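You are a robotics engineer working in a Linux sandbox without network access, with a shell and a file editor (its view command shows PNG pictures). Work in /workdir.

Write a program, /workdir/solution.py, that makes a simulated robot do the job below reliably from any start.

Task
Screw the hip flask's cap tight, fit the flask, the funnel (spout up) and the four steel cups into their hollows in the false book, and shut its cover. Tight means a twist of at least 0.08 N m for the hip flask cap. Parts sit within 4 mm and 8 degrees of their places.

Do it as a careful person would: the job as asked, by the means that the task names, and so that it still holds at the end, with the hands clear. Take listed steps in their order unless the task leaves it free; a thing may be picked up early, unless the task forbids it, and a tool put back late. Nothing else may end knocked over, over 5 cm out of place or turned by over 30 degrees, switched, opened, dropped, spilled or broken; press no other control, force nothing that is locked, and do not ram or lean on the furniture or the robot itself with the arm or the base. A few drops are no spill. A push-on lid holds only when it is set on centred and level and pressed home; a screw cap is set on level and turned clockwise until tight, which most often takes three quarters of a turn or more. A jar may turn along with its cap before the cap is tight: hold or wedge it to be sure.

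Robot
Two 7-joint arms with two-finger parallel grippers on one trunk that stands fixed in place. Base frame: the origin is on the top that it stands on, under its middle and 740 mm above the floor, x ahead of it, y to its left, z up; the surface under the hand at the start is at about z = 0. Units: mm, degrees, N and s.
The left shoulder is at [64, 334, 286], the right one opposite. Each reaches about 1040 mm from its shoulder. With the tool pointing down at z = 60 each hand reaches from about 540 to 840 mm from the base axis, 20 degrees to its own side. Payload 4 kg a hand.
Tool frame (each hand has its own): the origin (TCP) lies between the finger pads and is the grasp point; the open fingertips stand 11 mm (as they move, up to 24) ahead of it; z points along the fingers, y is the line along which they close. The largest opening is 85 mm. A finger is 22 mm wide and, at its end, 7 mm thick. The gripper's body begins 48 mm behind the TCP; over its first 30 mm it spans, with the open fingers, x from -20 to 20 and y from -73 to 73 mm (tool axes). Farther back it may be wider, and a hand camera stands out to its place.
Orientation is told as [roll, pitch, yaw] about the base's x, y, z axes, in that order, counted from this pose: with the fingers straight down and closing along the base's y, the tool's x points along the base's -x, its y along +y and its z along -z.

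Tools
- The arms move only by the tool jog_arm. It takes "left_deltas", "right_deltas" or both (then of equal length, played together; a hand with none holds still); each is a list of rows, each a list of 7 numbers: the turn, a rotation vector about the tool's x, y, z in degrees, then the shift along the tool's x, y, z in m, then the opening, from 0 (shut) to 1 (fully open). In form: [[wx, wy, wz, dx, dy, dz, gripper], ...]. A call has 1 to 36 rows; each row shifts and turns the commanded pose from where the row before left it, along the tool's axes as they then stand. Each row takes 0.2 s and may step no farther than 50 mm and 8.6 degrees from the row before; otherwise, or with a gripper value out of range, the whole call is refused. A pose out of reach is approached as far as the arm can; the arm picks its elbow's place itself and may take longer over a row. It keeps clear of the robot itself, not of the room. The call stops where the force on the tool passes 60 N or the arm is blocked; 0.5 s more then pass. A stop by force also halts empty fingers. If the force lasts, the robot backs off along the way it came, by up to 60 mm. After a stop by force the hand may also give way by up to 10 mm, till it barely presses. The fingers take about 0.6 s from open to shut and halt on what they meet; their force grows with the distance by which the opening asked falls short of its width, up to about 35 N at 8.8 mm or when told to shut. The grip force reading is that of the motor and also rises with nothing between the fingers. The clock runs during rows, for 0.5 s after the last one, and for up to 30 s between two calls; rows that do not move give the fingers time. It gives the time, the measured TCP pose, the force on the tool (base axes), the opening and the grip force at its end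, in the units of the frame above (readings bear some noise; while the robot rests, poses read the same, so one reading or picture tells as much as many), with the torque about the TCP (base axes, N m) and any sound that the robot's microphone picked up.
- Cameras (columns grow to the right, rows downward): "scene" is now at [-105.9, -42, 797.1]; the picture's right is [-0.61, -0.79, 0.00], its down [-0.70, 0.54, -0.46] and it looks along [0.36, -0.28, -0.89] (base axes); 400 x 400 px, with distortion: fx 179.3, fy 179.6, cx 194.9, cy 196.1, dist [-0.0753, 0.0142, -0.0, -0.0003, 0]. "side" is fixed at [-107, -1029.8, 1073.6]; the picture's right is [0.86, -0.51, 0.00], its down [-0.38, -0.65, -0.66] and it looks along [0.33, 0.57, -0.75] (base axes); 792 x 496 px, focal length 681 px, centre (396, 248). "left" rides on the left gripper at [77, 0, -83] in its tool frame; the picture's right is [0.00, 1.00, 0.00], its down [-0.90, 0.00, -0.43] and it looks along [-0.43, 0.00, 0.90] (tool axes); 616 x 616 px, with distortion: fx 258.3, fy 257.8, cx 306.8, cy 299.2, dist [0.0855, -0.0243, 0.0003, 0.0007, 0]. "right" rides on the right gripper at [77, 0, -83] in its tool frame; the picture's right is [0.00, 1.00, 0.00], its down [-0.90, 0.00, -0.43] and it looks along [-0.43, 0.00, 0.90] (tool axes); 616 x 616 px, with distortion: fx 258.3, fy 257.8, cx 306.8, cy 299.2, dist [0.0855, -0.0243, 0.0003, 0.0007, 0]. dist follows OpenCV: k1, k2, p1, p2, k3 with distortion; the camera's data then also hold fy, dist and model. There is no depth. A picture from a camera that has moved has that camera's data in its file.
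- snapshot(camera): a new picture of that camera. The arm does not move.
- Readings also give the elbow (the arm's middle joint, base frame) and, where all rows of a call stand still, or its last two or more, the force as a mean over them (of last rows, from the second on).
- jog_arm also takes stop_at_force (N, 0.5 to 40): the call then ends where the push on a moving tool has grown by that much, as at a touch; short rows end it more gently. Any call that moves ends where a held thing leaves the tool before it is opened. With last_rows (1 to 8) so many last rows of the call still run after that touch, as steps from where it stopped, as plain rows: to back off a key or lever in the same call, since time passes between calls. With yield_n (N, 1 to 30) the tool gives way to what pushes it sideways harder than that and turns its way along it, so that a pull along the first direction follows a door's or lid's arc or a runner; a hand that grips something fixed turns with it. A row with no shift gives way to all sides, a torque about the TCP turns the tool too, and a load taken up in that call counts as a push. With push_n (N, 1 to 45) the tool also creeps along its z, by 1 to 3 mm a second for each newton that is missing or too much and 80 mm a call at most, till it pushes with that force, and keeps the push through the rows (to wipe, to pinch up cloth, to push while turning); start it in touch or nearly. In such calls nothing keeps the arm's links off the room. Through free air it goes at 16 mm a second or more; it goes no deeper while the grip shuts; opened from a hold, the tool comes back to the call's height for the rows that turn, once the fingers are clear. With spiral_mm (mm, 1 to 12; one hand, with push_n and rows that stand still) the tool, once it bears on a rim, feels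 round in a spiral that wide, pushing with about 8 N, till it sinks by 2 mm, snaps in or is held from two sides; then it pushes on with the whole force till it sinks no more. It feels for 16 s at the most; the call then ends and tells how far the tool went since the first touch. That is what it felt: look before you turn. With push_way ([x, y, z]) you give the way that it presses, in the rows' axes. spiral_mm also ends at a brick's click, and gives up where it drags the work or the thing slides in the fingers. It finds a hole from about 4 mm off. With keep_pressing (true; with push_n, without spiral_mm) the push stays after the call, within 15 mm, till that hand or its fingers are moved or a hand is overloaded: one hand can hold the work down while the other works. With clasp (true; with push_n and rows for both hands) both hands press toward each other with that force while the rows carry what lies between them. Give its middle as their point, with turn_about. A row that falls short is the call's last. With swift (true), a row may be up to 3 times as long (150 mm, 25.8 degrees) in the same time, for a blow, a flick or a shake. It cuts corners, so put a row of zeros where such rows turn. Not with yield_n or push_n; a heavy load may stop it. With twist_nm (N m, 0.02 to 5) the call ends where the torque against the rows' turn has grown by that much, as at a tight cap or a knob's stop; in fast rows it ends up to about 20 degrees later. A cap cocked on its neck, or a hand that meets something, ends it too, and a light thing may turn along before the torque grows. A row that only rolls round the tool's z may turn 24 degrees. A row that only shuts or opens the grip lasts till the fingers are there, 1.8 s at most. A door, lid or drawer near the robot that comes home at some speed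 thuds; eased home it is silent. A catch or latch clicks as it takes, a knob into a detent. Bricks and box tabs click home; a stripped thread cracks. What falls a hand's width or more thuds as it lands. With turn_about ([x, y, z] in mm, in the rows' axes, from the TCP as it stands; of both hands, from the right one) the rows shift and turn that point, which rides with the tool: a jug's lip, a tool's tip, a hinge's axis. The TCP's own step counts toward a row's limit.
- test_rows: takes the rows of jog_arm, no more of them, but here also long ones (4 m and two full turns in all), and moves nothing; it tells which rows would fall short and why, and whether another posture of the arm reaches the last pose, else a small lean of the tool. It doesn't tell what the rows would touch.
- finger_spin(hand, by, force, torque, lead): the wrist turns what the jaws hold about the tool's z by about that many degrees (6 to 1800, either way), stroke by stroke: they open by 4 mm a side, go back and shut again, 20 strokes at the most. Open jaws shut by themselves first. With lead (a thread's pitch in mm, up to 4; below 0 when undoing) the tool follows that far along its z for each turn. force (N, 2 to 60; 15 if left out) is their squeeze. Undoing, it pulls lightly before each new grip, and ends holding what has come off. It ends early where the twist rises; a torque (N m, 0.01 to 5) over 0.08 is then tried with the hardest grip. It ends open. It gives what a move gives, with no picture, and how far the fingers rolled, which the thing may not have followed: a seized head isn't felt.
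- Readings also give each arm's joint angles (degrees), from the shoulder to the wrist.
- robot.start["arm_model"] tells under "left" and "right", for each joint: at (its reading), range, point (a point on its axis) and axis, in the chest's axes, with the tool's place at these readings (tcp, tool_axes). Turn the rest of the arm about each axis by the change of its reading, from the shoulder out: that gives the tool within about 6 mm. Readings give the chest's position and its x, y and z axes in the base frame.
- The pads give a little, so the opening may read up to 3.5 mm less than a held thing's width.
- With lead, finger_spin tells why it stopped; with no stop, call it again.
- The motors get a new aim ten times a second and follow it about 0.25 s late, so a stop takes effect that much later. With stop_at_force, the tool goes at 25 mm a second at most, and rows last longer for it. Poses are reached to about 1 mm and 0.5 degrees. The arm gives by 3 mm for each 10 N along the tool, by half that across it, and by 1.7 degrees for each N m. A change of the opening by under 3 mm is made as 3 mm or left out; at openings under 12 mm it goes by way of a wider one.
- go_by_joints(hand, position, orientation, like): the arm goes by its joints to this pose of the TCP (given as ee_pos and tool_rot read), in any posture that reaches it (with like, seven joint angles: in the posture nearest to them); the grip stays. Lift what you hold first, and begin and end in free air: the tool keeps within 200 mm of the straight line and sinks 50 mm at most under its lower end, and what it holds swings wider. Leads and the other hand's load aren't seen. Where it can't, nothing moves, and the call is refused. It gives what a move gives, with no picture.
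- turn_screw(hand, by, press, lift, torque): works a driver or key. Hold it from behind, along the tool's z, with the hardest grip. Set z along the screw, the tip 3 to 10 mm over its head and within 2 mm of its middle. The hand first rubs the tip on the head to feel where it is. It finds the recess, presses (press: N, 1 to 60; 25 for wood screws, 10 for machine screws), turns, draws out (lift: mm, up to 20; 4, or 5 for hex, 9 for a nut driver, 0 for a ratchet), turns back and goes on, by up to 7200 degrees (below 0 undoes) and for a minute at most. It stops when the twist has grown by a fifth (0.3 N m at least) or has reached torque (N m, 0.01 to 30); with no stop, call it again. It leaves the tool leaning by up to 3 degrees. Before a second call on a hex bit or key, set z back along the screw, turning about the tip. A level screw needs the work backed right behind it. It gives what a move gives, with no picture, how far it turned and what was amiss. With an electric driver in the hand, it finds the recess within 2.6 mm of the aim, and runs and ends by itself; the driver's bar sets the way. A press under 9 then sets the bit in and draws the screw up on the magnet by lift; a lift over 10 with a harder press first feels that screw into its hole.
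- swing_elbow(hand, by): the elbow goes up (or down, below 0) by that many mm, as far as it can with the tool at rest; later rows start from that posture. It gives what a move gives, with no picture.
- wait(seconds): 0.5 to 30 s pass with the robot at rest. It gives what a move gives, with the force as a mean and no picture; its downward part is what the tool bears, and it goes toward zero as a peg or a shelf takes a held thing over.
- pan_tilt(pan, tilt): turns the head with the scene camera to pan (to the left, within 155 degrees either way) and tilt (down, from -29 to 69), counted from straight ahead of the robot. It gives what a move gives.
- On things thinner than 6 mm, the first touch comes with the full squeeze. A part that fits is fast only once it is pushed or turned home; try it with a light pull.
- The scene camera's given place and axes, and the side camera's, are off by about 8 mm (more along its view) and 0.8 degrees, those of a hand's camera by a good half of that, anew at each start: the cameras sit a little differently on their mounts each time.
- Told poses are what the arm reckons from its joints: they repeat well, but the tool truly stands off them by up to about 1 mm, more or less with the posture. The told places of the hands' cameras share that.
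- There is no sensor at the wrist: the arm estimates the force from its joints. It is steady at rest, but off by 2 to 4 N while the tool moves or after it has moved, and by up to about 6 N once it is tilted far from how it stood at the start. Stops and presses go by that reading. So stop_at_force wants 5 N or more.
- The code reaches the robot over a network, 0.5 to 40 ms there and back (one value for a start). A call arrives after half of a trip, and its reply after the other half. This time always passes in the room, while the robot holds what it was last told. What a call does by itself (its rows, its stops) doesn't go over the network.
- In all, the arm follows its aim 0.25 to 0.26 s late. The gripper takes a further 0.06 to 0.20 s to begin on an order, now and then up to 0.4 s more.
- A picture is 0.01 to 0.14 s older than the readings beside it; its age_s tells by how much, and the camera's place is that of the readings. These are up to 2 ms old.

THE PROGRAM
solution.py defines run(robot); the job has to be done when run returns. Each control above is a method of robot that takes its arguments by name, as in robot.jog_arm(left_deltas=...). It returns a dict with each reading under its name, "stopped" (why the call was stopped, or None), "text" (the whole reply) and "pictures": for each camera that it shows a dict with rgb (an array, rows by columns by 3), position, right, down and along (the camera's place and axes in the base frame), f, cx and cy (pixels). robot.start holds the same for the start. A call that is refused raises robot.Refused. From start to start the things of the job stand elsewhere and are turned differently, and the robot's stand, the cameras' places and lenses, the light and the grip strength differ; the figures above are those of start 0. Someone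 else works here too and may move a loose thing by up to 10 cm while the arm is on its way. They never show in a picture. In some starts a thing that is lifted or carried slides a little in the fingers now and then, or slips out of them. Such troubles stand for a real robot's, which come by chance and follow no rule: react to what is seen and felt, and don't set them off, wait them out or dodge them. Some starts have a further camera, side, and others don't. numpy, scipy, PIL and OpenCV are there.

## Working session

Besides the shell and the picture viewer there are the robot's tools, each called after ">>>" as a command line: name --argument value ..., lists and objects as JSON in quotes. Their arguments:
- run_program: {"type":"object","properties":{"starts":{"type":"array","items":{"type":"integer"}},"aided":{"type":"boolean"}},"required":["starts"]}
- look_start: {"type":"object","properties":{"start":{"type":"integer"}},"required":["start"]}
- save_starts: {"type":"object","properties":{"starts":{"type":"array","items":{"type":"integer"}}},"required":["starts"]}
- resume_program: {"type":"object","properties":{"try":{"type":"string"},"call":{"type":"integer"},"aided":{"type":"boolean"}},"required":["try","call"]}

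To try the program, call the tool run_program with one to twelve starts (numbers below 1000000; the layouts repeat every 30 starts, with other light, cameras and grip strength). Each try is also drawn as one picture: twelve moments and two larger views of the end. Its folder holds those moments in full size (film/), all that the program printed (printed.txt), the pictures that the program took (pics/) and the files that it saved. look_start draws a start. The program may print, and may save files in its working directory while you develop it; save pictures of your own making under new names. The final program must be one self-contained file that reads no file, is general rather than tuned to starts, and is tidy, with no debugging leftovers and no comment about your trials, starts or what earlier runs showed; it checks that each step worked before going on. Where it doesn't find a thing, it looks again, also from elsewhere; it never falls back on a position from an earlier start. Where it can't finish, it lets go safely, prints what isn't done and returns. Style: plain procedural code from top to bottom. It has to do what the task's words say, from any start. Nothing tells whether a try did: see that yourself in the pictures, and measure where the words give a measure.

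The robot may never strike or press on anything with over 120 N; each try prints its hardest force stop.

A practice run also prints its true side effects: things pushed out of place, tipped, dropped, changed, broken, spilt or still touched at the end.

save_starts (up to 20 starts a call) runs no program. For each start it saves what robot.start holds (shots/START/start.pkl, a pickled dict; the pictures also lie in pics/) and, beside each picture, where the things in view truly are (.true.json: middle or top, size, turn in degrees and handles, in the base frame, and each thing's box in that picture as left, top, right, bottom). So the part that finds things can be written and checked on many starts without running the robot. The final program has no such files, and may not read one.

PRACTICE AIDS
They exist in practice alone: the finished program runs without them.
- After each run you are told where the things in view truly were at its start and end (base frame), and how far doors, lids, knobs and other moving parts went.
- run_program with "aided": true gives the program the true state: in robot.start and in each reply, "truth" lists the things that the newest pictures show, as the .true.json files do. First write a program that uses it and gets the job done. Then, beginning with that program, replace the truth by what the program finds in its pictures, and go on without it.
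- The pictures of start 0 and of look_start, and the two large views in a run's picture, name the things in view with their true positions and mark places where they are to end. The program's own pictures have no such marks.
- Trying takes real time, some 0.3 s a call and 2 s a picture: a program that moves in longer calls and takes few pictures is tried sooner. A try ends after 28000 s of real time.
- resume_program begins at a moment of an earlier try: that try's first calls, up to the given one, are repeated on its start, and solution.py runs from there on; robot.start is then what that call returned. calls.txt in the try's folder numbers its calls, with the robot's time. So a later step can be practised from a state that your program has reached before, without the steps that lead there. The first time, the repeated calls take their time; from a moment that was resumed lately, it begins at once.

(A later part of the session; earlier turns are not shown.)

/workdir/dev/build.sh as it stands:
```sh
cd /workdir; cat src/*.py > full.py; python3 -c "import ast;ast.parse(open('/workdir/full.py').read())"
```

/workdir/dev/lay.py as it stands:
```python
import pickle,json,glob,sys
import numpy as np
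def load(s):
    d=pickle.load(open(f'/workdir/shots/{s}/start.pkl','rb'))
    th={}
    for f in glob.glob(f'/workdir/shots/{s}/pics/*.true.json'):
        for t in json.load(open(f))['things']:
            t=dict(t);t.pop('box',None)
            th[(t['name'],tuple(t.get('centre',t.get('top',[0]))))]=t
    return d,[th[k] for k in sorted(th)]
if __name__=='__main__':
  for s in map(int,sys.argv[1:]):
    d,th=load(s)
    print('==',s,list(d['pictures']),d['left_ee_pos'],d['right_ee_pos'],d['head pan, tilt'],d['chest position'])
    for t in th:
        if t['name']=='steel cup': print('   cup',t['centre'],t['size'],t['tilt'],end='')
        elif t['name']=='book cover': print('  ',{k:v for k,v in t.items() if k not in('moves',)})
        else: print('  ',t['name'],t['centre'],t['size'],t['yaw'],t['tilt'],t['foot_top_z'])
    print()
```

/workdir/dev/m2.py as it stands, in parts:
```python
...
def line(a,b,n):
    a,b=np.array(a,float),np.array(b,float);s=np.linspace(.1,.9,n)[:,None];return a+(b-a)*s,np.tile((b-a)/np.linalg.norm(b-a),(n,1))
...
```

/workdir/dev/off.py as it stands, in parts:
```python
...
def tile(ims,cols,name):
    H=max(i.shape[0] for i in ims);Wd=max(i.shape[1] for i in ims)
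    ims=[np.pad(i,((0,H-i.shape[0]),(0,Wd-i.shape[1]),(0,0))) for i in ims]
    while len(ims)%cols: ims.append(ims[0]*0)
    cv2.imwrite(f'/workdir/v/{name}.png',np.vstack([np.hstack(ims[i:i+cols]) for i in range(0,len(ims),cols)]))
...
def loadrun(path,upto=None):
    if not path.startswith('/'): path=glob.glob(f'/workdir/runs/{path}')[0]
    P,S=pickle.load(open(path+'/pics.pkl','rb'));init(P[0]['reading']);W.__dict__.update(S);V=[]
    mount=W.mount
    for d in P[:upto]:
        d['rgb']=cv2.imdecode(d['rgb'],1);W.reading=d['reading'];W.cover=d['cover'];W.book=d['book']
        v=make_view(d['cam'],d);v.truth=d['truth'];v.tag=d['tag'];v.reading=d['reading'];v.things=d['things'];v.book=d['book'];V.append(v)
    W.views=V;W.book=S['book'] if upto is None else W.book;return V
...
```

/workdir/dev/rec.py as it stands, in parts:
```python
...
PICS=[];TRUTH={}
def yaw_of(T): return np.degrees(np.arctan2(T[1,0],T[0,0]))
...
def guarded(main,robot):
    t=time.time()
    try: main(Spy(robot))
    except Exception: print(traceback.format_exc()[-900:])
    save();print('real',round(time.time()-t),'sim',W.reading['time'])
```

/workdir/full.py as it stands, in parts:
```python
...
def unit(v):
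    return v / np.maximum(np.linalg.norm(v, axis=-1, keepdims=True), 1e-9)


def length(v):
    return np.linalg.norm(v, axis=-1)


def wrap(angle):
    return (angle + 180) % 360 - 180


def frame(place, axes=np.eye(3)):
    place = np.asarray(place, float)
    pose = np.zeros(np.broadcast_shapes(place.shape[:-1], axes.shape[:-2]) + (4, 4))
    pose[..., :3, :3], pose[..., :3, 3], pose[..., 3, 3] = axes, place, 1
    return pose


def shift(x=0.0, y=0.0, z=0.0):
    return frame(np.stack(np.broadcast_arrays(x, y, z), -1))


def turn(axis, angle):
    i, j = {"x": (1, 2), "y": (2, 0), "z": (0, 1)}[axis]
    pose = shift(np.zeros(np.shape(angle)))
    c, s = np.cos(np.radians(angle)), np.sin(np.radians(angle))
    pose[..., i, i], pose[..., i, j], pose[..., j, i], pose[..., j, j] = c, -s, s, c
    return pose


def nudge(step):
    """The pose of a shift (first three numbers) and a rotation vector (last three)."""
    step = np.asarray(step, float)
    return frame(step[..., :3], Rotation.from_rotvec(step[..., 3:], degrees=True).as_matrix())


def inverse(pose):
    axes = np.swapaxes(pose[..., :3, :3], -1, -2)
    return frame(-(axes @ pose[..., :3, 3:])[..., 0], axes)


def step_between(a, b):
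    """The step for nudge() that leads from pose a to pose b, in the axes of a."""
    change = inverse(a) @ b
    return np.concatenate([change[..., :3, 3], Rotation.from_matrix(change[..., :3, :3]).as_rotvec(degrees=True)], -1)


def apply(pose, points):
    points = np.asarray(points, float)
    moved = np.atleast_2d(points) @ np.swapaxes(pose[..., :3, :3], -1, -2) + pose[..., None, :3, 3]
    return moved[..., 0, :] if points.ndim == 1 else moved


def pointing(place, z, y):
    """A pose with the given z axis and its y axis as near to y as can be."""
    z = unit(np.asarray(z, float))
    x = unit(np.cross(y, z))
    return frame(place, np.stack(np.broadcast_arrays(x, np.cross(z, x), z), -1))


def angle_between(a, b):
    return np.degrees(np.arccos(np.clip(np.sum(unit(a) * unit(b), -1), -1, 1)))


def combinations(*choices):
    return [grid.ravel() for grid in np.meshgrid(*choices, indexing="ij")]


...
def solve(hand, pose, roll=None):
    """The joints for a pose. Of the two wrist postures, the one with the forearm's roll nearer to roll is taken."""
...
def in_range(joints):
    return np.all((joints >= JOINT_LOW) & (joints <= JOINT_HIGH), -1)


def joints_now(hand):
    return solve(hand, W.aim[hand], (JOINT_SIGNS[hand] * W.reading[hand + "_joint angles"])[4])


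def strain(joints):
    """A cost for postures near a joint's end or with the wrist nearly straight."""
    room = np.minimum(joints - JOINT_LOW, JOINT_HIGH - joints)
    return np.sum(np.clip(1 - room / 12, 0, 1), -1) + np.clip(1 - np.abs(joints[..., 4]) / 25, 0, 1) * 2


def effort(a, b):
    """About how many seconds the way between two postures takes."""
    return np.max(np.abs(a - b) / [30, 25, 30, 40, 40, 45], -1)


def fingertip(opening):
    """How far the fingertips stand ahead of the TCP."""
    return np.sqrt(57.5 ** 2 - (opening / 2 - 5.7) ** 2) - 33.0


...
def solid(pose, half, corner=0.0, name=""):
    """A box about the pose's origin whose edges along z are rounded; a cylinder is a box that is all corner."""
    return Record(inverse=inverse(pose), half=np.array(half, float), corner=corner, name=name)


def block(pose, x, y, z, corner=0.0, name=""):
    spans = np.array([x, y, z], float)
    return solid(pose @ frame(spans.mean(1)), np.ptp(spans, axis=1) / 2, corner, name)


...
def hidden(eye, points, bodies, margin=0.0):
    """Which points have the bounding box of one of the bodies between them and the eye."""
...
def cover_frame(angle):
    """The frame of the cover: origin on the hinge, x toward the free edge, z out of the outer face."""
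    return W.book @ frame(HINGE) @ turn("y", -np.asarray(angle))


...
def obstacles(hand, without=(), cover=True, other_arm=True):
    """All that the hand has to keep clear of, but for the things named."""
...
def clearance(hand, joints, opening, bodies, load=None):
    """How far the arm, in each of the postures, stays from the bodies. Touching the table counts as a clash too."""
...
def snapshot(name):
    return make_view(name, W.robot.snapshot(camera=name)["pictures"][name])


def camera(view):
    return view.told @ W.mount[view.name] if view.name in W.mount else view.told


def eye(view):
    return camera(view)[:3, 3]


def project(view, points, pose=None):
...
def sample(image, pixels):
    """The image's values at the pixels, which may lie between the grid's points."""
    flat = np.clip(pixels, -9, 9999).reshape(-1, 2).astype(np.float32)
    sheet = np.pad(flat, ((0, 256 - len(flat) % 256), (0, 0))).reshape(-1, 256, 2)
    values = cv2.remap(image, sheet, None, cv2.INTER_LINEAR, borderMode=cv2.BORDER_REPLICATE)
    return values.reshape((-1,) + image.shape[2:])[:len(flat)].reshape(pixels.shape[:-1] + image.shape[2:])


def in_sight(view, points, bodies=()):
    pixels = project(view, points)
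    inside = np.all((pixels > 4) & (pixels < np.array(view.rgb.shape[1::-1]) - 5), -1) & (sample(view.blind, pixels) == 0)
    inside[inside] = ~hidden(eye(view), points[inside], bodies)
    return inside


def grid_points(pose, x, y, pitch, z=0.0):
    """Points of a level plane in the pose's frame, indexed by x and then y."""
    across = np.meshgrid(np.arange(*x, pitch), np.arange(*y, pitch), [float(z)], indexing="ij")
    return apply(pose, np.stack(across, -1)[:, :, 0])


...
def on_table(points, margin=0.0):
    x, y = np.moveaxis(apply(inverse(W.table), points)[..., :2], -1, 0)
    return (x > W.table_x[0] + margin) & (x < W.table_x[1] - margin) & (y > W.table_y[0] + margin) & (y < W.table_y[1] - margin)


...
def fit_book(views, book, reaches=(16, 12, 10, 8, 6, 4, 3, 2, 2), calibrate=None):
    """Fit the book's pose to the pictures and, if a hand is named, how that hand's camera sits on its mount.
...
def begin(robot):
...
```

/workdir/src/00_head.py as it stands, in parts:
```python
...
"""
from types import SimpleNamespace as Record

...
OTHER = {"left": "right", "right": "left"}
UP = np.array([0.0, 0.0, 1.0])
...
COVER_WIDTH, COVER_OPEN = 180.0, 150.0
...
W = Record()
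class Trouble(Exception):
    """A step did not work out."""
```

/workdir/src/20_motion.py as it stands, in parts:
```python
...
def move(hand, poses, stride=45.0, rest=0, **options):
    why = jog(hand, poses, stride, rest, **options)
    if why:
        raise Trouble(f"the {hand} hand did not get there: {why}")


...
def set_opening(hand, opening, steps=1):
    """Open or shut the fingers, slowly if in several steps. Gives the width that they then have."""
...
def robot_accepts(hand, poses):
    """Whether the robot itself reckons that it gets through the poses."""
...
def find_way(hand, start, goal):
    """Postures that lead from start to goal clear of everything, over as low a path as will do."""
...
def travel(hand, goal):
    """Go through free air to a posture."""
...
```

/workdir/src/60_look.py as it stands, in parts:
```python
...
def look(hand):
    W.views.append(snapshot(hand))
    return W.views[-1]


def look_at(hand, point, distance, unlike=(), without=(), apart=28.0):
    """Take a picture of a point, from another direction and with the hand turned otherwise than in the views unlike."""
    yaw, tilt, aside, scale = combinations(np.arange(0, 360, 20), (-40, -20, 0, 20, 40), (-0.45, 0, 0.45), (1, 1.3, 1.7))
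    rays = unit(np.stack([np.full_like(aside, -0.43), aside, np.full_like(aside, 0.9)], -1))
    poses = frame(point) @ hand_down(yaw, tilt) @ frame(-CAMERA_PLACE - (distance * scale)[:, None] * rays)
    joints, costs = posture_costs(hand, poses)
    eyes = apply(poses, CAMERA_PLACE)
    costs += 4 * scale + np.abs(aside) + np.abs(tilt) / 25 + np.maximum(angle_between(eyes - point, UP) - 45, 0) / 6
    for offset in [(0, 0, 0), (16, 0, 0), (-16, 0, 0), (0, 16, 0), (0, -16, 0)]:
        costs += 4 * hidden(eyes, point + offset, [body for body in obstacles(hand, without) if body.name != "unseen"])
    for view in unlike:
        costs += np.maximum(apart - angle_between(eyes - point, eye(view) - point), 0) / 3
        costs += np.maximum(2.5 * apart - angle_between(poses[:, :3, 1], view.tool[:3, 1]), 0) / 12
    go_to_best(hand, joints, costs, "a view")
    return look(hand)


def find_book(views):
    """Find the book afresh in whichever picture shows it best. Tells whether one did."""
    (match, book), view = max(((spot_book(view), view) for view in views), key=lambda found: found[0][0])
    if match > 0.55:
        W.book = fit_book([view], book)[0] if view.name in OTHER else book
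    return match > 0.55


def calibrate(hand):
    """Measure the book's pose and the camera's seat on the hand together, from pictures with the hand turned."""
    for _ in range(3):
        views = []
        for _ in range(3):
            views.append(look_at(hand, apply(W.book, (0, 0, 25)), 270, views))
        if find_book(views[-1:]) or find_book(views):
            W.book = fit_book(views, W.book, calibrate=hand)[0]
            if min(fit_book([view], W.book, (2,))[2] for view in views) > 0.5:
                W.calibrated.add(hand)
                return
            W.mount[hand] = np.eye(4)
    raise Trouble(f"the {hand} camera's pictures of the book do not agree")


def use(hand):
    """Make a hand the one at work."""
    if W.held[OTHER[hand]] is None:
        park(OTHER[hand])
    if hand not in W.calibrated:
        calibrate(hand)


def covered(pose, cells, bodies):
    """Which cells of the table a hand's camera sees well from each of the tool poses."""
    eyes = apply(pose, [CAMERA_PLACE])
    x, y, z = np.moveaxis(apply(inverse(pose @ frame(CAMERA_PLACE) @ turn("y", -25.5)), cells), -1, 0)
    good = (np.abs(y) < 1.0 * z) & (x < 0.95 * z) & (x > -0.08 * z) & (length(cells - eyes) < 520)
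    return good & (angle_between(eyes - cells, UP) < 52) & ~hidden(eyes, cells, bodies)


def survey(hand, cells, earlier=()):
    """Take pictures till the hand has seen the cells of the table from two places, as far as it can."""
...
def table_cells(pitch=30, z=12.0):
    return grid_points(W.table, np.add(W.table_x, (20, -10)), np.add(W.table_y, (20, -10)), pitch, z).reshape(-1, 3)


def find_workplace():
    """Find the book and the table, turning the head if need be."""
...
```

```bash
cd /workdir && python3 - <<'E'
s=open('src/60_look.py').read()
a=s.index("        if find_book(views[-1:])");b=s.index("    raise Trouble(f\"the {hand} camera's")
s=s[:a]+'''        for depth in (0, 20, -20):
            W.mount[hand] = shift(z=depth)
            if find_book(views):
                W.book = fit_book(views, W.book, calibrate=hand)[0]
                if min(fit_book([view], W.book, (2,))[2] for view in views) > 0.65:
                    return W.calibrated.add(hand)
        W.mount[hand] = np.eye(4)
        find_book([views[-1], snapshot("scene")])
'''+s[b:]
s=s.replace('''view.tool[:3, 1]), 0) / 12
''','''view.tool[:3, 1]), 0) / 12
        costs += np.maximum(distance / 2 - length(poses[:, :3, 3] - view.tool[:3, 3]), 0) / 15
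''')
open('src/60_look.py','w').write(s)
E
cat > src/45_things.py <<'E'
# ---------------------------------------------------------------- the things

def part(profile, core=(0.0, 0.0), lines=None):
    """A solid about the z axis: the rectangle of half sizes core, grown at each height of the profile by its radius.

    lines are the heights and radii at which an edge shows, if not those of the profile.
    """
    return Record(profile=np.array(profile, float), core=np.array(core), lines=profile if lines is None else lines)


NECK_TOP, CAP_SEAT, CAP_HEIGHT = 106.0, 98.5, 15.0
FLASK_BODY = part([(0, 5), (94, 5)], (24, 5), [(0, 5), (9, 5), (77, 5), (94, 5)])
SHAPES = {
    "cup": [part([(0, 13.5), (37, 18.3)], lines=[(0, 13.5), (36.6, 17.6)])],
    "funnel": [part([(0, 19), (8, 19), (23, 4.2), (38, 4.0)], lines=[(0, 19), (8, 19), (38, 3.6)])],
    "cap": [part([(0, 9.3), (CAP_HEIGHT, 9.3)], lines=[(0, 7.0), (0, 9.3), (CAP_HEIGHT, 9.0)])],
    "flask": [FLASK_BODY, part([(94, 6.3), (NECK_TOP, 6.3)])],
    "capped flask": [FLASK_BODY, part([(CAP_SEAT, 9.3), (CAP_SEAT + CAP_HEIGHT, 9.3)])],
}

# The ways in which each thing can rest on a level top, with its middle over the origin. The first is upright.
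MIDDLE = {"cup": 18.5, "funnel": 13.0, "cap": 7.5, "flask": 47.0, "capped flask": 47.0}
LEANS = {"cup": (0, 180, 82.5), "funnel": (0, 116.5), "cap": (0, 180, 90), "flask": (0, 90), "capped flask": (0, 90)}


def new_thing(kind, pose):
    return Record(kind=kind, pose=pose, grip=None, packed=False)


def middle_of(thing):
    return apply(thing.pose, (0, 0, MIDDLE[thing.kind]))


def ring(core, radius, spacing):
    """Points round a rounded rectangle at z = 0, and the outward direction at each."""
    points, normals = [], []
    count = max(round(1.6 * radius / spacing), 1)
    for quarter in range(4):
        out = turn("z", 90 * (quarter + (np.arange(count) + 0.5) / count))[:, :3, 0]
        corner = np.sign(out[0]) * (*core, 0)
        side, back = turn("z", 90 * quarter)[:3, :2].T * [[1], [-1]]
        along = np.arange(spacing / 2, 2 * core[1 - quarter % 2], spacing)[:, None]
        points += [corner + radius * out, corner + radius * side + along * back]
        normals += [out, side + 0 * along]
    return np.vstack(points), np.vstack(normals)


def hull_points(kind):
    return np.vstack([ring(p.core, radius, 3.0)[0] + z * UP for p in SHAPES[kind] for z, radius in p.profile])


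def resting(kind, lean):
    pose = turn("x", lean) @ shift(z=-MIDDLE[kind])
    return shift(z=-apply(pose, hull_points(kind))[:, 2].min()) @ pose


def inside(kind, points):
    result = np.zeros(points.shape[:-1], bool)
    for p in SHAPES[kind]:
        radius = np.interp(points[..., 2], *p.profile.T, left=-1, right=-1)
        result |= length(np.maximum(np.abs(points[..., :2]) - p.core, 0)) < radius - 0.1
    return result


def thing_solids(thing, pose=None):
    bodies = []
    for p in SHAPES[thing.kind]:
        for (low, a), (high, b) in zip(p.profile, p.profile[1:]):
            radius = max(a, b) if abs(a - b) < 6 else (a + b) / 2
            bodies.append(solid((thing.pose if pose is None else pose) @ shift(z=(low + high) / 2),
                                (*(p.core + radius), (high - low) / 2), radius, "thing"))
    return bodies


def thing_spheres(kind):
    """Small spheres along a thing's rims, as rows of x, y, z, radius."""
    rims = [ring(p.core, radius - 3, 11.0)[0] + np.clip(z, 4.5, p.profile[-1, 0] - 3) * UP
            for p in SHAPES[kind] for z, radius in p.profile]
    return np.pad(np.vstack(rims), ((0, 0), (0, 1)), constant_values=3.0)


def load_spheres(thing):
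    """A held thing's spheres in the tool frame."""
    spheres = thing_spheres(thing.kind)
    return np.c_[apply(inverse(thing.grip), spheres[:, :3]), spheres[:, 3]]


def outline(kind, viewer, spacing=3.5):
    """The edges of a thing that show from a place in its frame: points, and the edge's direction at each."""
    points, along = [], []
    for p in SHAPES[kind]:
        gap = spacing * (2 if p.core.any() else 1)
        for z, radius in p.lines:
            around, out = ring(p.core, radius, gap)
            points.append(around + z * UP)
            along.append(np.cross(UP, out))
        out = turn("z", np.arange(1.5, 360, 3))[:, :3, 0]
        rims = [np.sign(out) * (*p.core, 0) + radius * out + z * UP for z, radius in p.profile]
        for low, high in zip(rims, rims[1:]):
            facing = np.sum(np.cross(np.cross(UP, out), high - low) * (viewer - low), 1) > 0
            for i in np.flatnonzero(facing != np.roll(facing, 1)):
                shares = np.arange(gap / 2, length(high[i] - low[i]), gap)[:, None]
                points.append(low[i] + shares * unit(high[i] - low[i]))
                along.append(unit(high[i] - low[i]) + 0 * shares)
    points, along = np.vstack(points), np.vstack(along)
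    on_the_way = points + unit(viewer - points) * np.array([1, 2.5, 5, 9, 14, 20, 28, 40])[:, None, None]
    shows = ~inside(kind, on_the_way).any(0)
    return points[shows], along[shows]


E
cat > src/75_cover.py <<'E'
# ---------------------------------------------------------------- the cover

FORK_OPENING = 40.0


def fork_poses(start, end, place, heading, swivel, flip):
    """Tool poses in which the open fingers, astride an edge of the cover, swing it from one angle to another.

    The edge's place and outward heading are in the cover's frame. The finger on the cover's lower side bears it.
    """
    angle = np.linspace(start, end, int(abs(end - start) / 4) + 2)
    bearing = np.interp(angle, (74, 88) if end < start else (97, 112), (1, -1))
    angle, bearing = np.r_[start, angle, end], np.r_[0.3 * bearing[0] * (start > 120), bearing, bearing[-1] * (end < 20)]
    lean = np.clip(0.6 * (90 - angle), -28, 52)
    swivel = swivel - 0.45 * heading * np.sin(np.radians(angle))
    depth = np.interp(angle, (3.5, 5, 8, 12), (5, 6, 10, 14)) - 9 * np.abs(np.sin(np.radians(swivel)))
    edge = cover_frame(angle) @ shift(*place) @ turn("z", heading) @ turn("y", -lean)
    tips = edge @ shift(-depth, 0, bearing * (FORK_OPENING / 2 - 2)) @ turn("z", swivel)
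    poses = tips @ pointing((0, 0, 0), (-1, 0, 0), (0, 0, flip)) @ shift(z=-fingertip(FORK_OPENING))
    if end < 20:
        poses[-1] = frame(9 * (W.book @ turn("z", heading))[:3, 0]) @ poses[-1]
    return np.array([poses[0] @ shift(z=-45), *poses, poses[-1] @ shift(z=-45)])


def follow(hand, poses):
    """The joints for a run of poses without a change of the wrist's posture, and whether the arm can do that."""
    joints = solve(hand, poses, solve(hand, poses[..., :1, :, :])[..., 3])
    return joints, in_range(joints).all(-1) & (np.abs(np.diff(joints, axis=-2)).max((-1, -2)) < 45)


def plan_swing(end):
    """Ways to swing the cover to an angle, as (cost, hand, poses, first posture), the best first."""
    edges = [((COVER_WIDTH, y), 0) for y in (-85, -40, 40, 85)] + [((155, 122 * side), 90 * side) for side in (-1, 1)]
    plans = []
    for hand in OTHER:
        bodies = obstacles(hand, cover=False, other_arm=False)
        for (place, heading), swivel, flip in product(edges, (-40, -20, 0, 20, 40), (-1, 1)):
            poses = fork_poses(W.cover, end, place, heading, swivel, flip)
            joints, able = follow(hand, poses)
            if able:
                room = clearance(hand, joints, FORK_OPENING, [body for body in bodies if body.name != "book"]).min()
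                cost = effort(joints_now(hand), joints[0]) + 3 * strain(joints).max() + abs(swivel) / 10 + abs(heading) / 45
                if room > 4:
                    plans.append((cost + 40 / room + change_cost(hand), hand, poses, joints[0]))
    return sorted(plans, key=lambda plan: plan[0])


def swing_cover(end):
    for _, hand, poses, first in plan_swing(end)[:8]:
        use(hand)
        set_opening(hand, FORK_OPENING)
        if find_way(hand, joints_now(hand), first) is not None:
            travel(hand, first)
            if robot_accepts(hand, poses[1:]):
                move(hand, poses[1:3], 12)
                W.cover = end
                move(hand, poses[3:-4], 14)
                move(hand, poses[-4:-1], 3, rest=1)
                move(hand, poses[-1:], 20)
                return hand
    raise Trouble("no hand can swing the cover")


E
python3 - <<'E'
s=open('/workdir/src/00_head.py').read()
s=s.replace("from types import","from itertools import product\nfrom types import")
open('/workdir/src/00_head.py','w').write(s)
s=open('/workdir/src/60_look.py').read()
s=s.replace('''def covered(''','''def change_cost(hand):
    """About how many seconds it takes to make a hand the one at work."""
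    return 8.0 * (W.parked[OTHER[hand]] is not W.aim[OTHER[hand]]) + 8.0 * (hand not in W.calibrated)


def covered(''')
open('/workdir/src/60_look.py','w').write(s)
E
sh dev/build.sh
cat >> dev/rec.py <<'E'
KIND={'hip flask':'flask','hip flask cap':'cap','small steel funnel':'funnel','steel cup':'cup'}
def true_thing(t):
    k=KIND[t['name']];half={'flask':53,'cap':7.5,'funnel':19,'cup':18.5}[k]
    T=turn('z',t['yaw'])@turn('x',t['tilt']);T=frame(t['centre'])@T@shift(z=-half)
    return new_thing(k,T)
def all_truth():
    D={}
    for p in PICS:
        for t in p['truth'] or []:
            if t['name'] in KIND: D[(t['name'],round(t['centre'][0]/10),round(t['centre'][1]/10))]=t
    return [true_thing(t) for t in D.values()]
E
cat > solution.py <<'E'
import sys; sys.path.insert(0,'/workdir/dev')
from rec import *
def run(robot): guarded(main,robot)
def main(robot):
    begin(robot);find_workplace()
    W.clutter=[block(W.table,W.table_x,W.table_y,(0,112),name='unseen')]
    h=min(OTHER,key=lambda h:length(W.shoulder[h]-W.book[:3,3]))
    use(h)
    b=[t for t in W.truth if t['name']=='false book'][0]
    print(W.reading['time'],'book err',W.book[:2,3]-b['centre'][:2],wrap(yaw_of(W.book)-b['yaw']).round(2),step_between(np.eye(4),W.mount[h]).round(2))
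    survey(h,table_cells(),W.views);print(W.reading['time'],len(W.views),W.reading[OTHER[h]+'_ee_pos'])
    W.things=all_truth();W.clutter=[]
    under=[(t.kind,apply(inverse(W.book),middle_of(t))[:2]) for t in W.things]
    under=[u for u in under if -290<u[1][0]<-90 and abs(u[1][1])<160];print(len(W.things),under)
    if len(W.things)<7 or under:
        print('swing',swing_cover(91.));use(h)
        c=table_cells();l=apply(inverse(W.book),c);survey(h,c[(l[:,0]<-100)&(l[:,0]>-260)&(abs(l[:,1])<130)])
        print([t['now'] for t in W.truth if t['name']=='book cover'])
        W.things=all_truth();print([(t.kind,apply(inverse(W.book),middle_of(t))[:2]) for t in W.things[len(W.things)-2:]])
    cups=0
    for t in W.things:
        cups+=t.kind=='cup'
        if t.kind!='cup' or cups<2:
            v=look_at(h,middle_of(t),170,without=[t])
            if t.pose[2,2]<.9:
                v2=look_at(h,middle_of(t),150,[v],[t],50);look_at(h,middle_of(t),150,[v,v2],[t],50)
    if W.cover<100: print('swing',swing_cover(150.));look('right');print([t['now'] for t in W.truth if t['name']=='book cover'])
    print('shut',swing_cover(3.5),W.reading.get('heard'))
E
```

```text
(no output)
```

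>>> run_program --starts '[0,7,16]' --aided true

```text
start 0: the program ran to its end; ended at 115 s after 86 calls; force stops 0; side effects: none; picture: runs/012_start0/film.png
truly, at the start (base frame, mm): false book middle [253.0, -363.0, 24.0], turned 132.0 degrees; hip flask middle [402.0, -581.0, 53.0], turned 138.0 degrees; small steel funnel middle [264.0, -544.0, 19.0], turned 124.0 degrees; steel cup middle [380.0, -655.0, 18.0], turned -179.0 degrees; steel cup middle [510.0, -587.0, 18.0], turned 32.0 degrees; steel cup middle [32.0, -166.0, 18.0], turned -54.0 degrees; steel cup middle [218.0, -184.0, 18.0], turned -63.0 degrees; hip flask cap middle [452.0, -644.0, 8.0], turned 30.0 degrees; book cover middle [365.0, -488.0, 94.0], turned to 150.0 degrees (shut 0.0, open 150.0)
truly, at the end (base frame, mm): false book middle [253.0, -363.0, 24.0], turned 132.0 degrees; hip flask middle [402.0, -581.0, 53.0], turned 138.0 degrees; small steel funnel middle [264.0, -544.0, 19.0], turned 124.0 degrees; steel cup middle [380.0, -655.0, 18.0], turned -179.0 degrees; steel cup middle [510.0, -587.0, 18.0], turned 32.0 degrees; steel cup middle [32.0, -166.0, 18.0], turned -54.0 degrees; steel cup middle [218.0, -184.0, 18.0], turned -63.0 degrees; hip flask cap middle [452.0, -644.0, 8.0], turned 30.0 degrees; book cover middle [253.0, -363.0, 49.0], turned to -0.0 degrees (shut 0.0, open 150.0)
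truly, parts that move: book cover turns from 0 (shut) to 150 (open) degrees: 150 at the start, -0 to 150 on the way, -0 at the end
15.2 book err [-0.  -1.7] -0.92 [ 2.1 -3.9 20.4  0.1 -0.9  0.5]
   swing_elbow right 45.3 -> 46.4
49.4 12 [220.3, 237.1, 339.5]
7 [('flask', array([-261. ,   29.8])), ('funnel', array([-142.4,  109.5]))]
swing right
[91.8]
[('cup', array([159.2, -92.3])), ('cap', array([-341.4,   33.5]))]
   swing_elbow right 83.5 -> 85.1
swing right
[150.0]
shut right None
real 125 sim 115.2

start 7: the program ran to its end; ended at 110 s after 80 calls; force stops 0; side effects: none; picture: runs/012_start7/film.png
truly, at the start (base frame, mm): false book middle [523.0, -479.0, 24.0], turned -18.0 degrees; hip flask middle [644.0, -656.0, 10.0], turned 69.0 degrees; small steel funnel middle [442.0, -734.0, 19.0], turned -126.0 degrees; steel cup middle [435.0, -619.0, 18.0], turned 51.0 degrees; steel cup middle [726.0, -597.0, 18.0], turned 35.0 degrees; steel cup middle [141.0, -508.0, 18.0], turned 130.0 degrees; steel cup middle [118.0, -255.0, 18.0], turned -142.0 degrees; hip flask cap middle [551.0, -755.0, 9.0], turned 84.0 degrees; book cover middle [363.0, -427.0, 94.0], turned to 150.0 degrees (shut 0.0, open 150.0)
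truly, at the end (base frame, mm): false book middle [523.0, -479.0, 24.0], turned -18.0 degrees; hip flask middle [644.0, -656.0, 10.0], turned 69.0 degrees; small steel funnel middle [442.0, -734.0, 19.0], turned -126.0 degrees; steel cup middle [435.0, -619.0, 18.0], turned 51.0 degrees; steel cup middle [726.0, -597.0, 18.0], turned 35.0 degrees; steel cup middle [141.0, -508.0, 18.0], turned 130.0 degrees; steel cup middle [118.0, -255.0, 18.0], turned -142.0 degrees; hip flask cap middle [551.0, -755.0, 9.0], turned 84.0 degrees; book cover middle [523.0, -479.0, 49.0], turned to -0.0 degrees (shut 0.0, open 150.0)
truly, parts that move: book cover turns from 0 (shut) to 150 (open) degrees: 150 at the start, -0 to 150 on the way, -0 at the end
   swing_elbow right 14.3 -> 15.7
15.7 book err [-1.2  0.2] -0.1 [ 0.2  0.8  0.1 -0.2  0.2  0.3]
   swing_elbow right 20.0 -> 21.6
   swing_elbow right 40.9 -> 42.0
   swing_elbow right 51.2 -> 52.8
59.0 12 [220.3, 237.3, 340.0]
7 []
   swing_elbow right 73.1 -> 74.4
   swing_elbow right 76.1 -> 77.1
shut right None
real 115 sim 110.2

start 16: the program ran to its end; ended at 115 s after 87 calls; force stops 0; side effects: none; picture: runs/012_start16/film.png
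truly, at the start (base frame, mm): false book middle [366.0, -401.0, 24.0], turned 32.0 degrees; hip flask middle [584.0, -520.0, 53.0], turned 32.0 degrees; steel cup middle [500.0, -564.0, 18.0], turned 92.0 degrees; steel cup middle [244.0, -130.0, 18.0], turned -85.0 degrees; steel cup middle [5.0, -246.0, 18.0], turned 10.0 degrees; hip flask cap middle [500.0, -643.0, 8.0], turned -143.0 degrees; book cover middle [224.0, -490.0, 94.0], turned to 150.0 degrees (shut 0.0, open 150.0)
truly, at the end (base frame, mm): false book middle [366.0, -401.0, 24.0], turned 32.0 degrees; hip flask middle [584.0, -520.0, 53.0], turned 32.0 degrees; small steel funnel middle [191.0, -469.0, 19.0], turned 156.0 degrees; steel cup middle [265.0, -557.0, 18.0], turned -23.0 degrees; steel cup middle [500.0, -564.0, 18.0], turned 92.0 degrees; steel cup middle [244.0, -130.0, 18.0], turned -85.0 degrees; steel cup middle [5.0, -246.0, 18.0], turned 10.0 degrees; hip flask cap middle [500.0, -643.0, 8.0], turned -143.0 degrees; book cover middle [366.0, -401.0, 49.0], turned to -0.0 degrees (shut 0.0, open 150.0)
truly, parts that move: book cover turns from 0 (shut) to 150 (open) degrees: 150 at the start, -0 to 150 on the way, -0 at the end
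13.9 book err [-0.9  0.1] 0.33 [-0.3  2.6 -2.5 -0.3 -0.1  0.1]
   swing_elbow right 29.3 -> 30.4
48.8 12 [190.9, 199.1, 339.6]
7 [('cup', array([-168.1,  -78.4])), ('funnel', array([-183.5,   35.6]))]
swing right
[91.4]
[('cup', array([-168.1,  -78.4])), ('funnel', array([-183.5,   35.6]))]
swing right
[150.0]
shut right None
real 123 sim 114.9
```

```bash
cd /workdir
cd dev; cat > t3.py <<'E'
from off import *
for run in sys.argv[1:]:
    V=loadrun(run);b=[t for t in V[0].truth if t['name']=='false book'][0];h=V[0].name
    V=[v for v in V if fit_book([v],W.book,(4,3))[1]>120]
    W.book=fit_book(V,W.book,(4,3,2,2),h)[0]
    print(run,W.book[:2,3]-b['centre'][:2],wrap(yaw_of(W.book)-b['yaw']).round(2),step_between(np.eye(4),W.mount[h]).round(2).tolist())
    for v in V:
        f=fit_book([v],W.book,(3,2,2));print('  ',v.tool[:3,3],round(yaw_of(v.tool)),round(angle_between(v.tool[:3,2],-UP)),f[0][:2,3]-W.book[:2,3],round(step_between(W.book,f[0])[5],2),f[1],round(f[2],2))
E
python3 t3.py 012_start0 012_start7 012_start16
```

```text
012_start0 [ 0.4 -1.6] -0.25 [0.38, -2.79, 21.51, 0.13, -0.52, -0.12]
   [ 328.5 -429.7  163.5] -120 0 [-0.1 -0.1] -0.01 226 0.94
   [ 341.2 -282.1  163.4] -40 0 [-0.1  0.2] 0.04 213 0.94
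   [ 200.9 -199.1  230.5] 40 0 [ 0.3 -0. ] 0.05 237 0.94
   [ 562.  -465.2  229.8] -15 0 [0.3 0. ] -0.06 260 0.92
   [ 677.9 -496.6  229.5] -15 0 [0.3 0.6] -0.09 225 0.89
   [251.   -0.7 229.4] 60 0 [ 0.  -0.1] 0.04 136 0.84
   [123.  -97.7 229.5] 120 0 [ 0.  -0.1] 0.2 227 0.95
   [ 179.2 -537.5  229.4] 30 0 [-0.1 -0.2] -0.06 159 0.99
   [ 462.3 -545.5  183.9] 41 32 [-0.4  0. ] -0.15 246 0.92
012_start7 [-1.3  0.2] -0.0 [0.01, 1.1, 0.09, -0.19, 0.22, 0.23]
   [ 487.8 -505.7  185.6] -140 0 [0.2 0.1] -0.06 291 0.99
   [ 629.1 -451.3  164.1] -60 0 [-0. -0.] 0.03 282 0.97
   [ 507.9 -366.9  163.8] 20 0 [ 0. -0.] 0.01 281 0.96
   [ 562.2 -195.8  230.1] 60 0 [-0.1  0.3] 0.03 183 0.9
   [ 267.8 -210.8  230.5] 165 0 [-0.6  0.1] -0.04 122 0.91
   [ 614.4 -650.   229.6] -75 0 [-0.1  0. ] 0.03 267 0.97
   [ 699.7 -329.6  229.9] -90 0 [0.2 0.2] 0.08 164 0.97
   [ 427.7 -698.1  229.8] -135 0 [ 0.1 -0.3] 0.0 227 0.97
   [ 554.7 -636.8   82.7] -120 20 [-0.1 -0. ] 0.01 170 0.83
   [ 435.5 -615.5   88.2] -120 0 [-0.3 -0.5] -0.05 128 0.51
012_start16 [-0.9  0.1] 0.2 [0.1, 2.26, -2.77, -0.39, -0.19, 0.2]
   [ 330.4 -427.5  185.5] -140 0 [-0.  -0.2] -0.03 307 1.0
   [ 471.9 -372.5  163.9] -60 0 [0. 0.] 0.02 253 0.92
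   [ 350.3 -288.4  163.8] 20 0 [-0.1  0. ] 0.01 275 0.94
   [ 389. -139.  230.] 75 0 [0.1 0.3] -0.02 258 0.9
   [ 677.9 -495.5  230.2] -15 0 [0.2 0.1] -0.0 199 0.72
   [ 613.6 -649.5  230.3] -30 0 [-0.1 -0.1] -0.02 191 0.71
   [ 290.7 -392.2  230. ] 75 0 [ 0.1 -0. ] 0.02 315 0.99
   [ 228.9 -498.9  229.7] 45 0 [-0.2 -0.2] 0.0 129 0.99
   [ 178.  -618.6  184.8] -58 32 [-0.2  0.2] 0.0 235 0.94
```

```bash
cd /workdir && cat > src/50_find.py <<'E'
# ---------------------------------------------------------------- finding the things

def edge_field(view, blur):
    """For each pixel, the doubled direction across the edge there, about 1 long on a clear edge's middle line."""
    if blur not in view.fields:
        smooth = cv2.GaussianBlur(view.colour, (0, 0), 0.6) * np.float32([1, 1.3, 0.7])
        across, down = cv2.Scharr(smooth, -1, 1, 0) / 32, cv2.Scharr(smooth, -1, 0, 1) / 32
        xx, yy, xy = np.sum(across ** 2, -1), np.sum(down ** 2, -1), np.sum(across * down, -1)
        strength = np.sqrt(xx + yy) + 1e-6
        field = np.stack([xx - yy, 2 * xy], -1) / (strength * np.sqrt(2 * cv2.GaussianBlur(xx + yy, (0, 0), 2) + 0.04 ** 2))[..., None]
        view.fields[blur] = cv2.GaussianBlur(field, (0, 0), blur) if blur else field
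    return view.fields[blur]


def edges_in_sight(kind, pose, views, bodies):
    """For each view that shows a fair part of the thing: the view, and the points and directions of the edges."""
    sights = []
    for view in views:
        points, along = outline(kind, apply(inverse(pose), eye(view)))
        shows = in_sight(view, apply(pose, points), bodies[id(view)])
        if shows.mean() > 0.25:
            sights.append((view, apply(pose, points[shows]), along[shows] @ pose[:3, :3].T))
    return sights


def agreement(sights, changes, blur):
    """How well the edges fit the pictures after each of the small changes of pose: about 0 by chance, 1 at best."""
    total, count = np.zeros(len(changes)), 1e-9
    for view, points, along in sights:
        x, y = unit(project(view, points + 0.1 * along) - project(view, points)).T
        field = sample(edge_field(view, blur), project(view, apply(changes, points).astype(np.float32)))
        total += field[..., 0] @ (y * y - x * x) - field[..., 1] @ (2 * x * y)
        count += len(points)
    return total / count


def screens_near(place, views, without=()):
    """For each view, the bodies that may hide something near the place."""
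    things = [body for thing in W.things if thing.grip is None and not any(thing is other for other in without)
              for body in thing_solids(thing)]
    return {id(view): [body for body in view.screens + things if hidden(eye(view), place, [body], 70)] for view in views}


def refine(kind, pose, views, bodies, axes, spread, stiffness=0.0):
    """Climb to the best fit nearby, by shifts and turns along the axes of the given frame that are about spread large."""
    spread = np.array(spread, float)
    tries = np.stack(combinations(*[(-1, 0, 1) if size else (0,) for size in spread]), -1)
    found, start, score = np.zeros(6), pose, 0.0
    for scales, blur in (((1, 1, 0.5, 0.5), 1.2), ((0.5, 0.25, 0.25, 0.12, 0.06, 0.03), 0)):
        sights = edges_in_sight(kind, pose, views, bodies)
        for scale in scales:
            steps = found + scale * tries
            poses = axes @ nudge(steps * spread) @ inverse(axes) @ start
            scores = agreement(sights, poses @ inverse(pose), blur)
            best = np.argmax(scores - (stiffness + 1e-6) * np.sum(steps ** 2, 1))
            found, score = steps[best], scores[best]
        pose = poses[best]
    return pose, score


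def fit_resting(kind, lean, place, views, bodies, reach=21.0):
    """The best pose near a place of a thing that rests there in the given way, and its score."""
    is_round = "flask" not in kind and lean % 180 == 0
    yaws = [0] if is_round else np.arange(0, 360 if lean else 180, 10 if "flask" in kind else 20)
    shifts = shift(*combinations(*[np.arange(-reach, reach + 1, 3)] * 2))
    rough = []
    for pose in frame(place) @ turn("z", yaws) @ resting(kind, lean):
        scores = agreement(edges_in_sight(kind, pose, views, bodies), shifts, 1.2)
        rough.append((scores.max(), shifts[np.argmax(scores)] @ pose))
    fits = [refine(kind, pose, views, bodies, frame(apply(pose, MIDDLE[kind] * UP)), (1.5, 1.5, 0, 0, 0, 0 if is_round else 4))
            for _, pose in sorted(rough, key=lambda found: -found[0])[:3]]
    return max(fits, key=lambda fit: fit[1])


def oddness(view, points):
    """How much the picture changes along the wood's grain at the points of a grid laid along it; NaN if unseen."""
    colour = ndimage.gaussian_filter(sample(view.colour, project(view, points)), (0.8, 0.8, 0), order=(1, 0, 0))
    odd = np.clip(length(colour * [1, 1.5, 0.7]) * 12 - 0.25, 0, 1)
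    seen = in_sight(view, points) & (length(points - eye(view)) < 600)
    coarse = hidden(eye(view), points[::2, ::2], view.screens, 5)
    seen &= ~np.kron(coarse, np.ones((2, 2), bool))[:len(seen), :seen.shape[1]]
    seen = ndimage.binary_erosion(seen, iterations=2)
    share = ndimage.gaussian_filter(seen.astype(float), 4)
    return np.where(share > 0.6, ndimage.gaussian_filter(odd * seen, 4), np.nan)


def odd_places(views, pitch=2.5):
    """Places on the table where the pictures show something other than wood, the clearest first."""
    corners = apply(turn("z", -W.grain) @ W.table, [(x, y, 0) for x in W.table_x for y in W.table_y])
    points = grid_points(turn("z", W.grain), *np.c_[corners.min(0), corners.max(0)][:2], pitch, 14)
    for view in views:
        if "odd" not in view.fields:
            view.fields["odd"] = oddness(view, points)
    odd = np.ma.masked_invalid([view.fields["odd"] for view in views])
    odd = np.exp(np.ma.log(odd + 0.02).mean(0)).filled(0) * on_table(points, 12)
    peaks = (odd == ndimage.maximum_filter(odd, 13)) & (odd > 0.07)
    return points[peaks][np.argsort(-odd[peaks])] * (1, 1, 0), odd


def best_views(place, views, count=4):
    """The views that show a place best."""
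    around = place + np.array([(0, 0, 15), (15, 0, 5), (-15, 0, 5), (0, 15, 5), (0, -15, 5)])
    views = [view for view in views if in_sight(view, around, view.screens).sum() > 3]
    views.sort(key=lambda view: length(eye(view) - place))
    return [view for view in views[:count] if length(eye(view) - place) < 620]


E
sh dev/build.sh; cd dev; cat >> off.py <<'E'
KIND={'hip flask':'flask','hip flask cap':'cap','small steel funnel':'funnel','steel cup':'cup'}
def truths(V):
    D={}
    for v in V:
        for t in v.truth or []:
            if t['name'] in KIND: D[(t['name'],round(t['centre'][0]/10),round(t['centre'][1]/10))]=t
    return list(D.values())
def crop(v,kind,pose,n=200,half=None,draw=True):
    c=apply(pose,MIDDLE[kind]*UP);p=project(v,c);half=half or (70 if 'flask' in kind else 35)
    r=half*v.focal[0]/max(apply(inverse(camera(v)),c)[2],50);s=n/2/r
    M=np.array([[s,0,n/2-s*p[0]],[0,s,n/2-s*p[1]]]);im=cv2.warpAffine(v.rgb[...,::-1].copy(),M,(n,n),flags=cv2.INTER_CUBIC)
    if draw:
        pts=apply(pose,outline(kind,apply(inverse(pose),eye(v)))[0]);ok=in_sight(v,pts,v.screens)
        for q,o in zip(project(v,pts)@M[:,:2].T+M[:,2],ok): cv2.circle(im,np.clip(q*16,-9999,99999).round().astype(int).tolist(),16,(0,255,0) if o else (0,0,255),-1,cv2.LINE_AA,4)
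    return im
E
cat > t4.py <<'E'
from off import *
ims=[]
for run in sys.argv[1:]:
    V=[v for v in loadrun(run) if 'survey' in v.tag or 'calibrate' in v.tag];T=truths(V)
    t=time.time();P,odd=odd_places(V);print(run,time.time()-t);ims.append(cv2.applyColorMap(np.uint8(np.clip(odd.T[::-1]*600,0,255)),cv2.COLORMAP_JET))
    for p in P[:12]:
        t=time.time();vs=best_views(p,V);B=screens_near(p,vs)
        R=sorted([(fit_resting(k,l,p,vs,B)+(k,l)) for k in('cup','funnel','cap','flask') for l in LEANS[k]],key=lambda r:-r[1])
        n=min(T,key=lambda t:length(p[:2]-t['centre'][:2]));d=length(p[:2]-n['centre'][:2])
        print(np.int32(p[:2]),len(vs),KIND[n['name']] if d<50 else '-',round(d),apply(R[0][0],MIDDLE[R[0][2]]*UP)[:2]-n['centre'][:2] if d<50 else '',' '.join(f'{k}{l}:{s:.2f}' for _,s,k,l in R[:4]),round(time.time()-t,1))
tile(ims,3,'a')
E
python3 t4.py 012_start0 012_start7 012_start16
```

```text
012_start0 1.9799396991729736
[ 308 -388] 2 - 162  flask90:0.39 cup82.5:0.35 cap180:0.32 cap0:0.28 0.8
[ 338 -362] 1 - 197  cap90:0.51 cup82.5:0.50 cap0:0.37 funnel116.5:0.35 0.4
[ 291 -399] 2 - 147  cup82.5:0.35 cap180:0.31 flask90:0.30 cap90:0.29 0.7
[ 270 -265] 3 - 97  cup82.5:0.52 cap90:0.38 cap0:0.35 cap180:0.34 1.2
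[ 231 -300] 4 - 117  cap0:0.28 cap180:0.25 flask90:0.23 cap90:0.23 1.5
[ 276 -333] 4 - 160  flask90:0.19 funnel116.5:0.19 cap90:0.19 cap180:0.17 1.4
[ 213 -185] 4 cup 5 [-2.1 -0.8] cup0:0.66 cup180:0.35 funnel116.5:0.32 cup82.5:0.32 1.5
[ 242 -233] 3 - 55  cup82.5:0.44 funnel116.5:0.26 funnel0:0.24 cap90:0.21 1.1
[ 198 -342] 4 - 159  cap0:0.29 cap180:0.28 cup82.5:0.24 cup180:0.23 1.5
[ 264 -539] 4 funnel 4 [0.6 0.7] funnel0:0.49 cup82.5:0.25 cap90:0.24 funnel116.5:0.24 1.7
[ 197 -276] 3 - 95  cup82.5:0.46 funnel0:0.45 cup0:0.23 funnel116.5:0.20 1.1
[ 161 -307] 3 - 136  cup82.5:0.50 cup0:0.28 cup180:0.27 funnel116.5:0.23 1.1
012_start7 1.799018144607544
[ 486 -556] 4 - 81  cap90:0.28 flask90:0.24 cap180:0.22 cup82.5:0.21 1.7
[ 119 -263] 4 cup 8 [-0.3  0.1] cup0:0.74 cup180:0.37 cup82.5:0.34 funnel116.5:0.31 1.7
[ 508 -384] 4 - 246  funnel0:0.38 funnel116.5:0.35 flask90:0.31 cap0:0.31 1.5
[ 511 -531] 4 - 116  cap90:0.29 flask90:0.23 cup82.5:0.22 cap180:0.22 1.5
[ 471 -463] 4 - 160  cap90:0.31 cap0:0.31 flask90:0.28 cup82.5:0.26 1.5
[ 545 -574] 4 - 119  cap0:0.29 cap180:0.29 flask90:0.28 cap90:0.28 1.5
[ 496 -450] 4 - 179  cap0:0.31 cap90:0.29 cap180:0.28 flask90:0.26 1.5
[ 742 -601] 4 cup 17 [-0.6 -0.4] cup0:0.70 cup180:0.41 funnel116.5:0.28 cup82.5:0.28 1.5
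[ 582 -475] 4 - 188  cap0:0.31 funnel116.5:0.28 cap180:0.28 cup82.5:0.27 1.5
[ 441 -626] 3 cup 9 [-0.9  0.4] cup0:0.66 cup180:0.36 cup82.5:0.34 funnel0:0.31 1.2
[ 600 -416] 4 - 220  cup82.5:0.30 funnel116.5:0.29 cap0:0.25 cup0:0.24 1.5
[ 672 -685] 2 flask 41 [  9.9 -53.3] cap90:0.42 cup82.5:0.29 cap0:0.28 funnel116.5:0.27 0.8
012_start16 2.1002182960510254
[ 242 -119] 4 cup 11 [0.2 0.4] cup0:0.68 cup180:0.35 cap90:0.27 funnel0:0.26 1.7
[ 293 -343] 4 - 162  funnel0:0.54 cup82.5:0.39 cup0:0.37 cap90:0.36 1.7
[ 511 -581] 4 cup 21 [0.1 0.3] cup0:0.66 cup180:0.35 cup82.5:0.24 funnel0:0.20 1.7
[ 326 -401] 4 - 152  cap90:0.28 cap0:0.27 cap180:0.25 cup82.5:0.23 1.7
[ 306 -362] 4 - 157  funnel0:0.54 cup82.5:0.39 cup0:0.37 funnel116.5:0.36 1.7
[ 255 -550] 4 cup 12 [-0.1  0.5] cup0:0.68 cup180:0.36 cup82.5:0.33 funnel116.5:0.28 1.7
[  -9 -260] 4 cup 20 [ 1.  -0.3] cup0:0.80 cup180:0.39 cap90:0.31 cup82.5:0.30 1.6
[ 63 -40] 3 - 202  cup82.5:0.18 funnel116.5:0.18 flask90:0.15 cap90:0.15 1.1
[ 399 -483] 4 - 129  flask90:0.29 cup82.5:0.24 cap90:0.23 funnel116.5:0.18 1.6
[ 389 -343] 4 - 235  cup82.5:0.33 cap0:0.30 cup0:0.27 cap180:0.27 1.5
[ 415 -403] 4 - 182  cup82.5:0.34 cap0:0.29 flask90:0.25 cap180:0.25 1.6
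[ 188 -466] 3 funnel 4 [-0.4  0.8] funnel0:0.67 cap0:0.37 cap90:0.35 cap180:0.34 1.2
```

View /workdir/v/a.png

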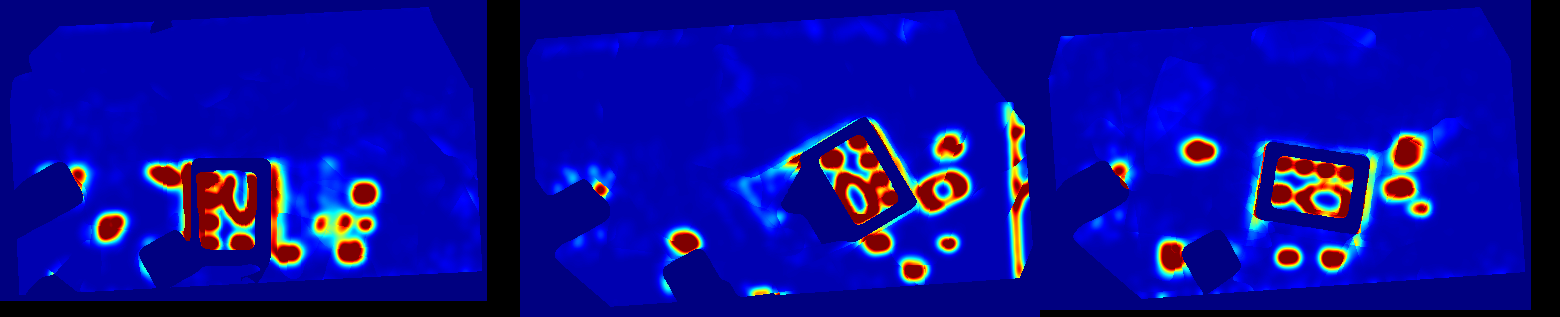

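```bash
cd /workdir/dev; cat > t5.py <<'E'
from off import *
ims=[]
for run in sys.argv[1:]:
    V=loadrun(run);T=truths(V)
    for t in T:
        k=KIND[t['name']];p=np.array(t['centre'])*(1,1,0);vs=best_views(p,V);B=screens_near(p,vs)
        if length(eye(vs[0])-t['centre'])>240: continue
        pose,s=fit_resting(k,LEANS[k][-1] if t['tilt'] else 0,p,vs,B,9)
        print(k,round(s,2),apply(pose,MIDDLE[k]*UP)-t['centre'],round(yaw_of(pose)),t['yaw'])
        for v in vs[:3 if t['tilt'] else 1]: ims+=[crop(v,k,pose,draw=False),crop(v,k,pose)]
tile(ims,8,'a')
E
python3 t5.py 012_start0 012_start7 012_start16
```

```text
flask 0.63 [ 2.8 -0.8 -6. ] 137 138.0
funnel 0.51 [ 0.8  1.9 -6. ] 0 124.0
cup 0.67 [ 0.8 -1.   0.5] 0 -179.0
cup 0.5 [ 2.2 -1.1  0.5] 0 32.0
cap 0.52 [ 0.9 -0.6 -0.5] 0 30.0
flask 0.54 [-5.5  1.6  0. ] 69 69.0
funnel 0.7 [-0.5 -0.6 -6. ] 0 -126.0
cup 0.72 [-0.9  0.6  0.5] 0 51.0
cup 0.72 [-0.5 -0.1  0.5] 0 35.0Traceback (most recent call last):
  File "/workdir/dev/t5.py", line 7, in <module>
    if length(eye(vs[0])-t['centre'])>240: continue
                  ~~^^^
IndexError: list index out of range
```

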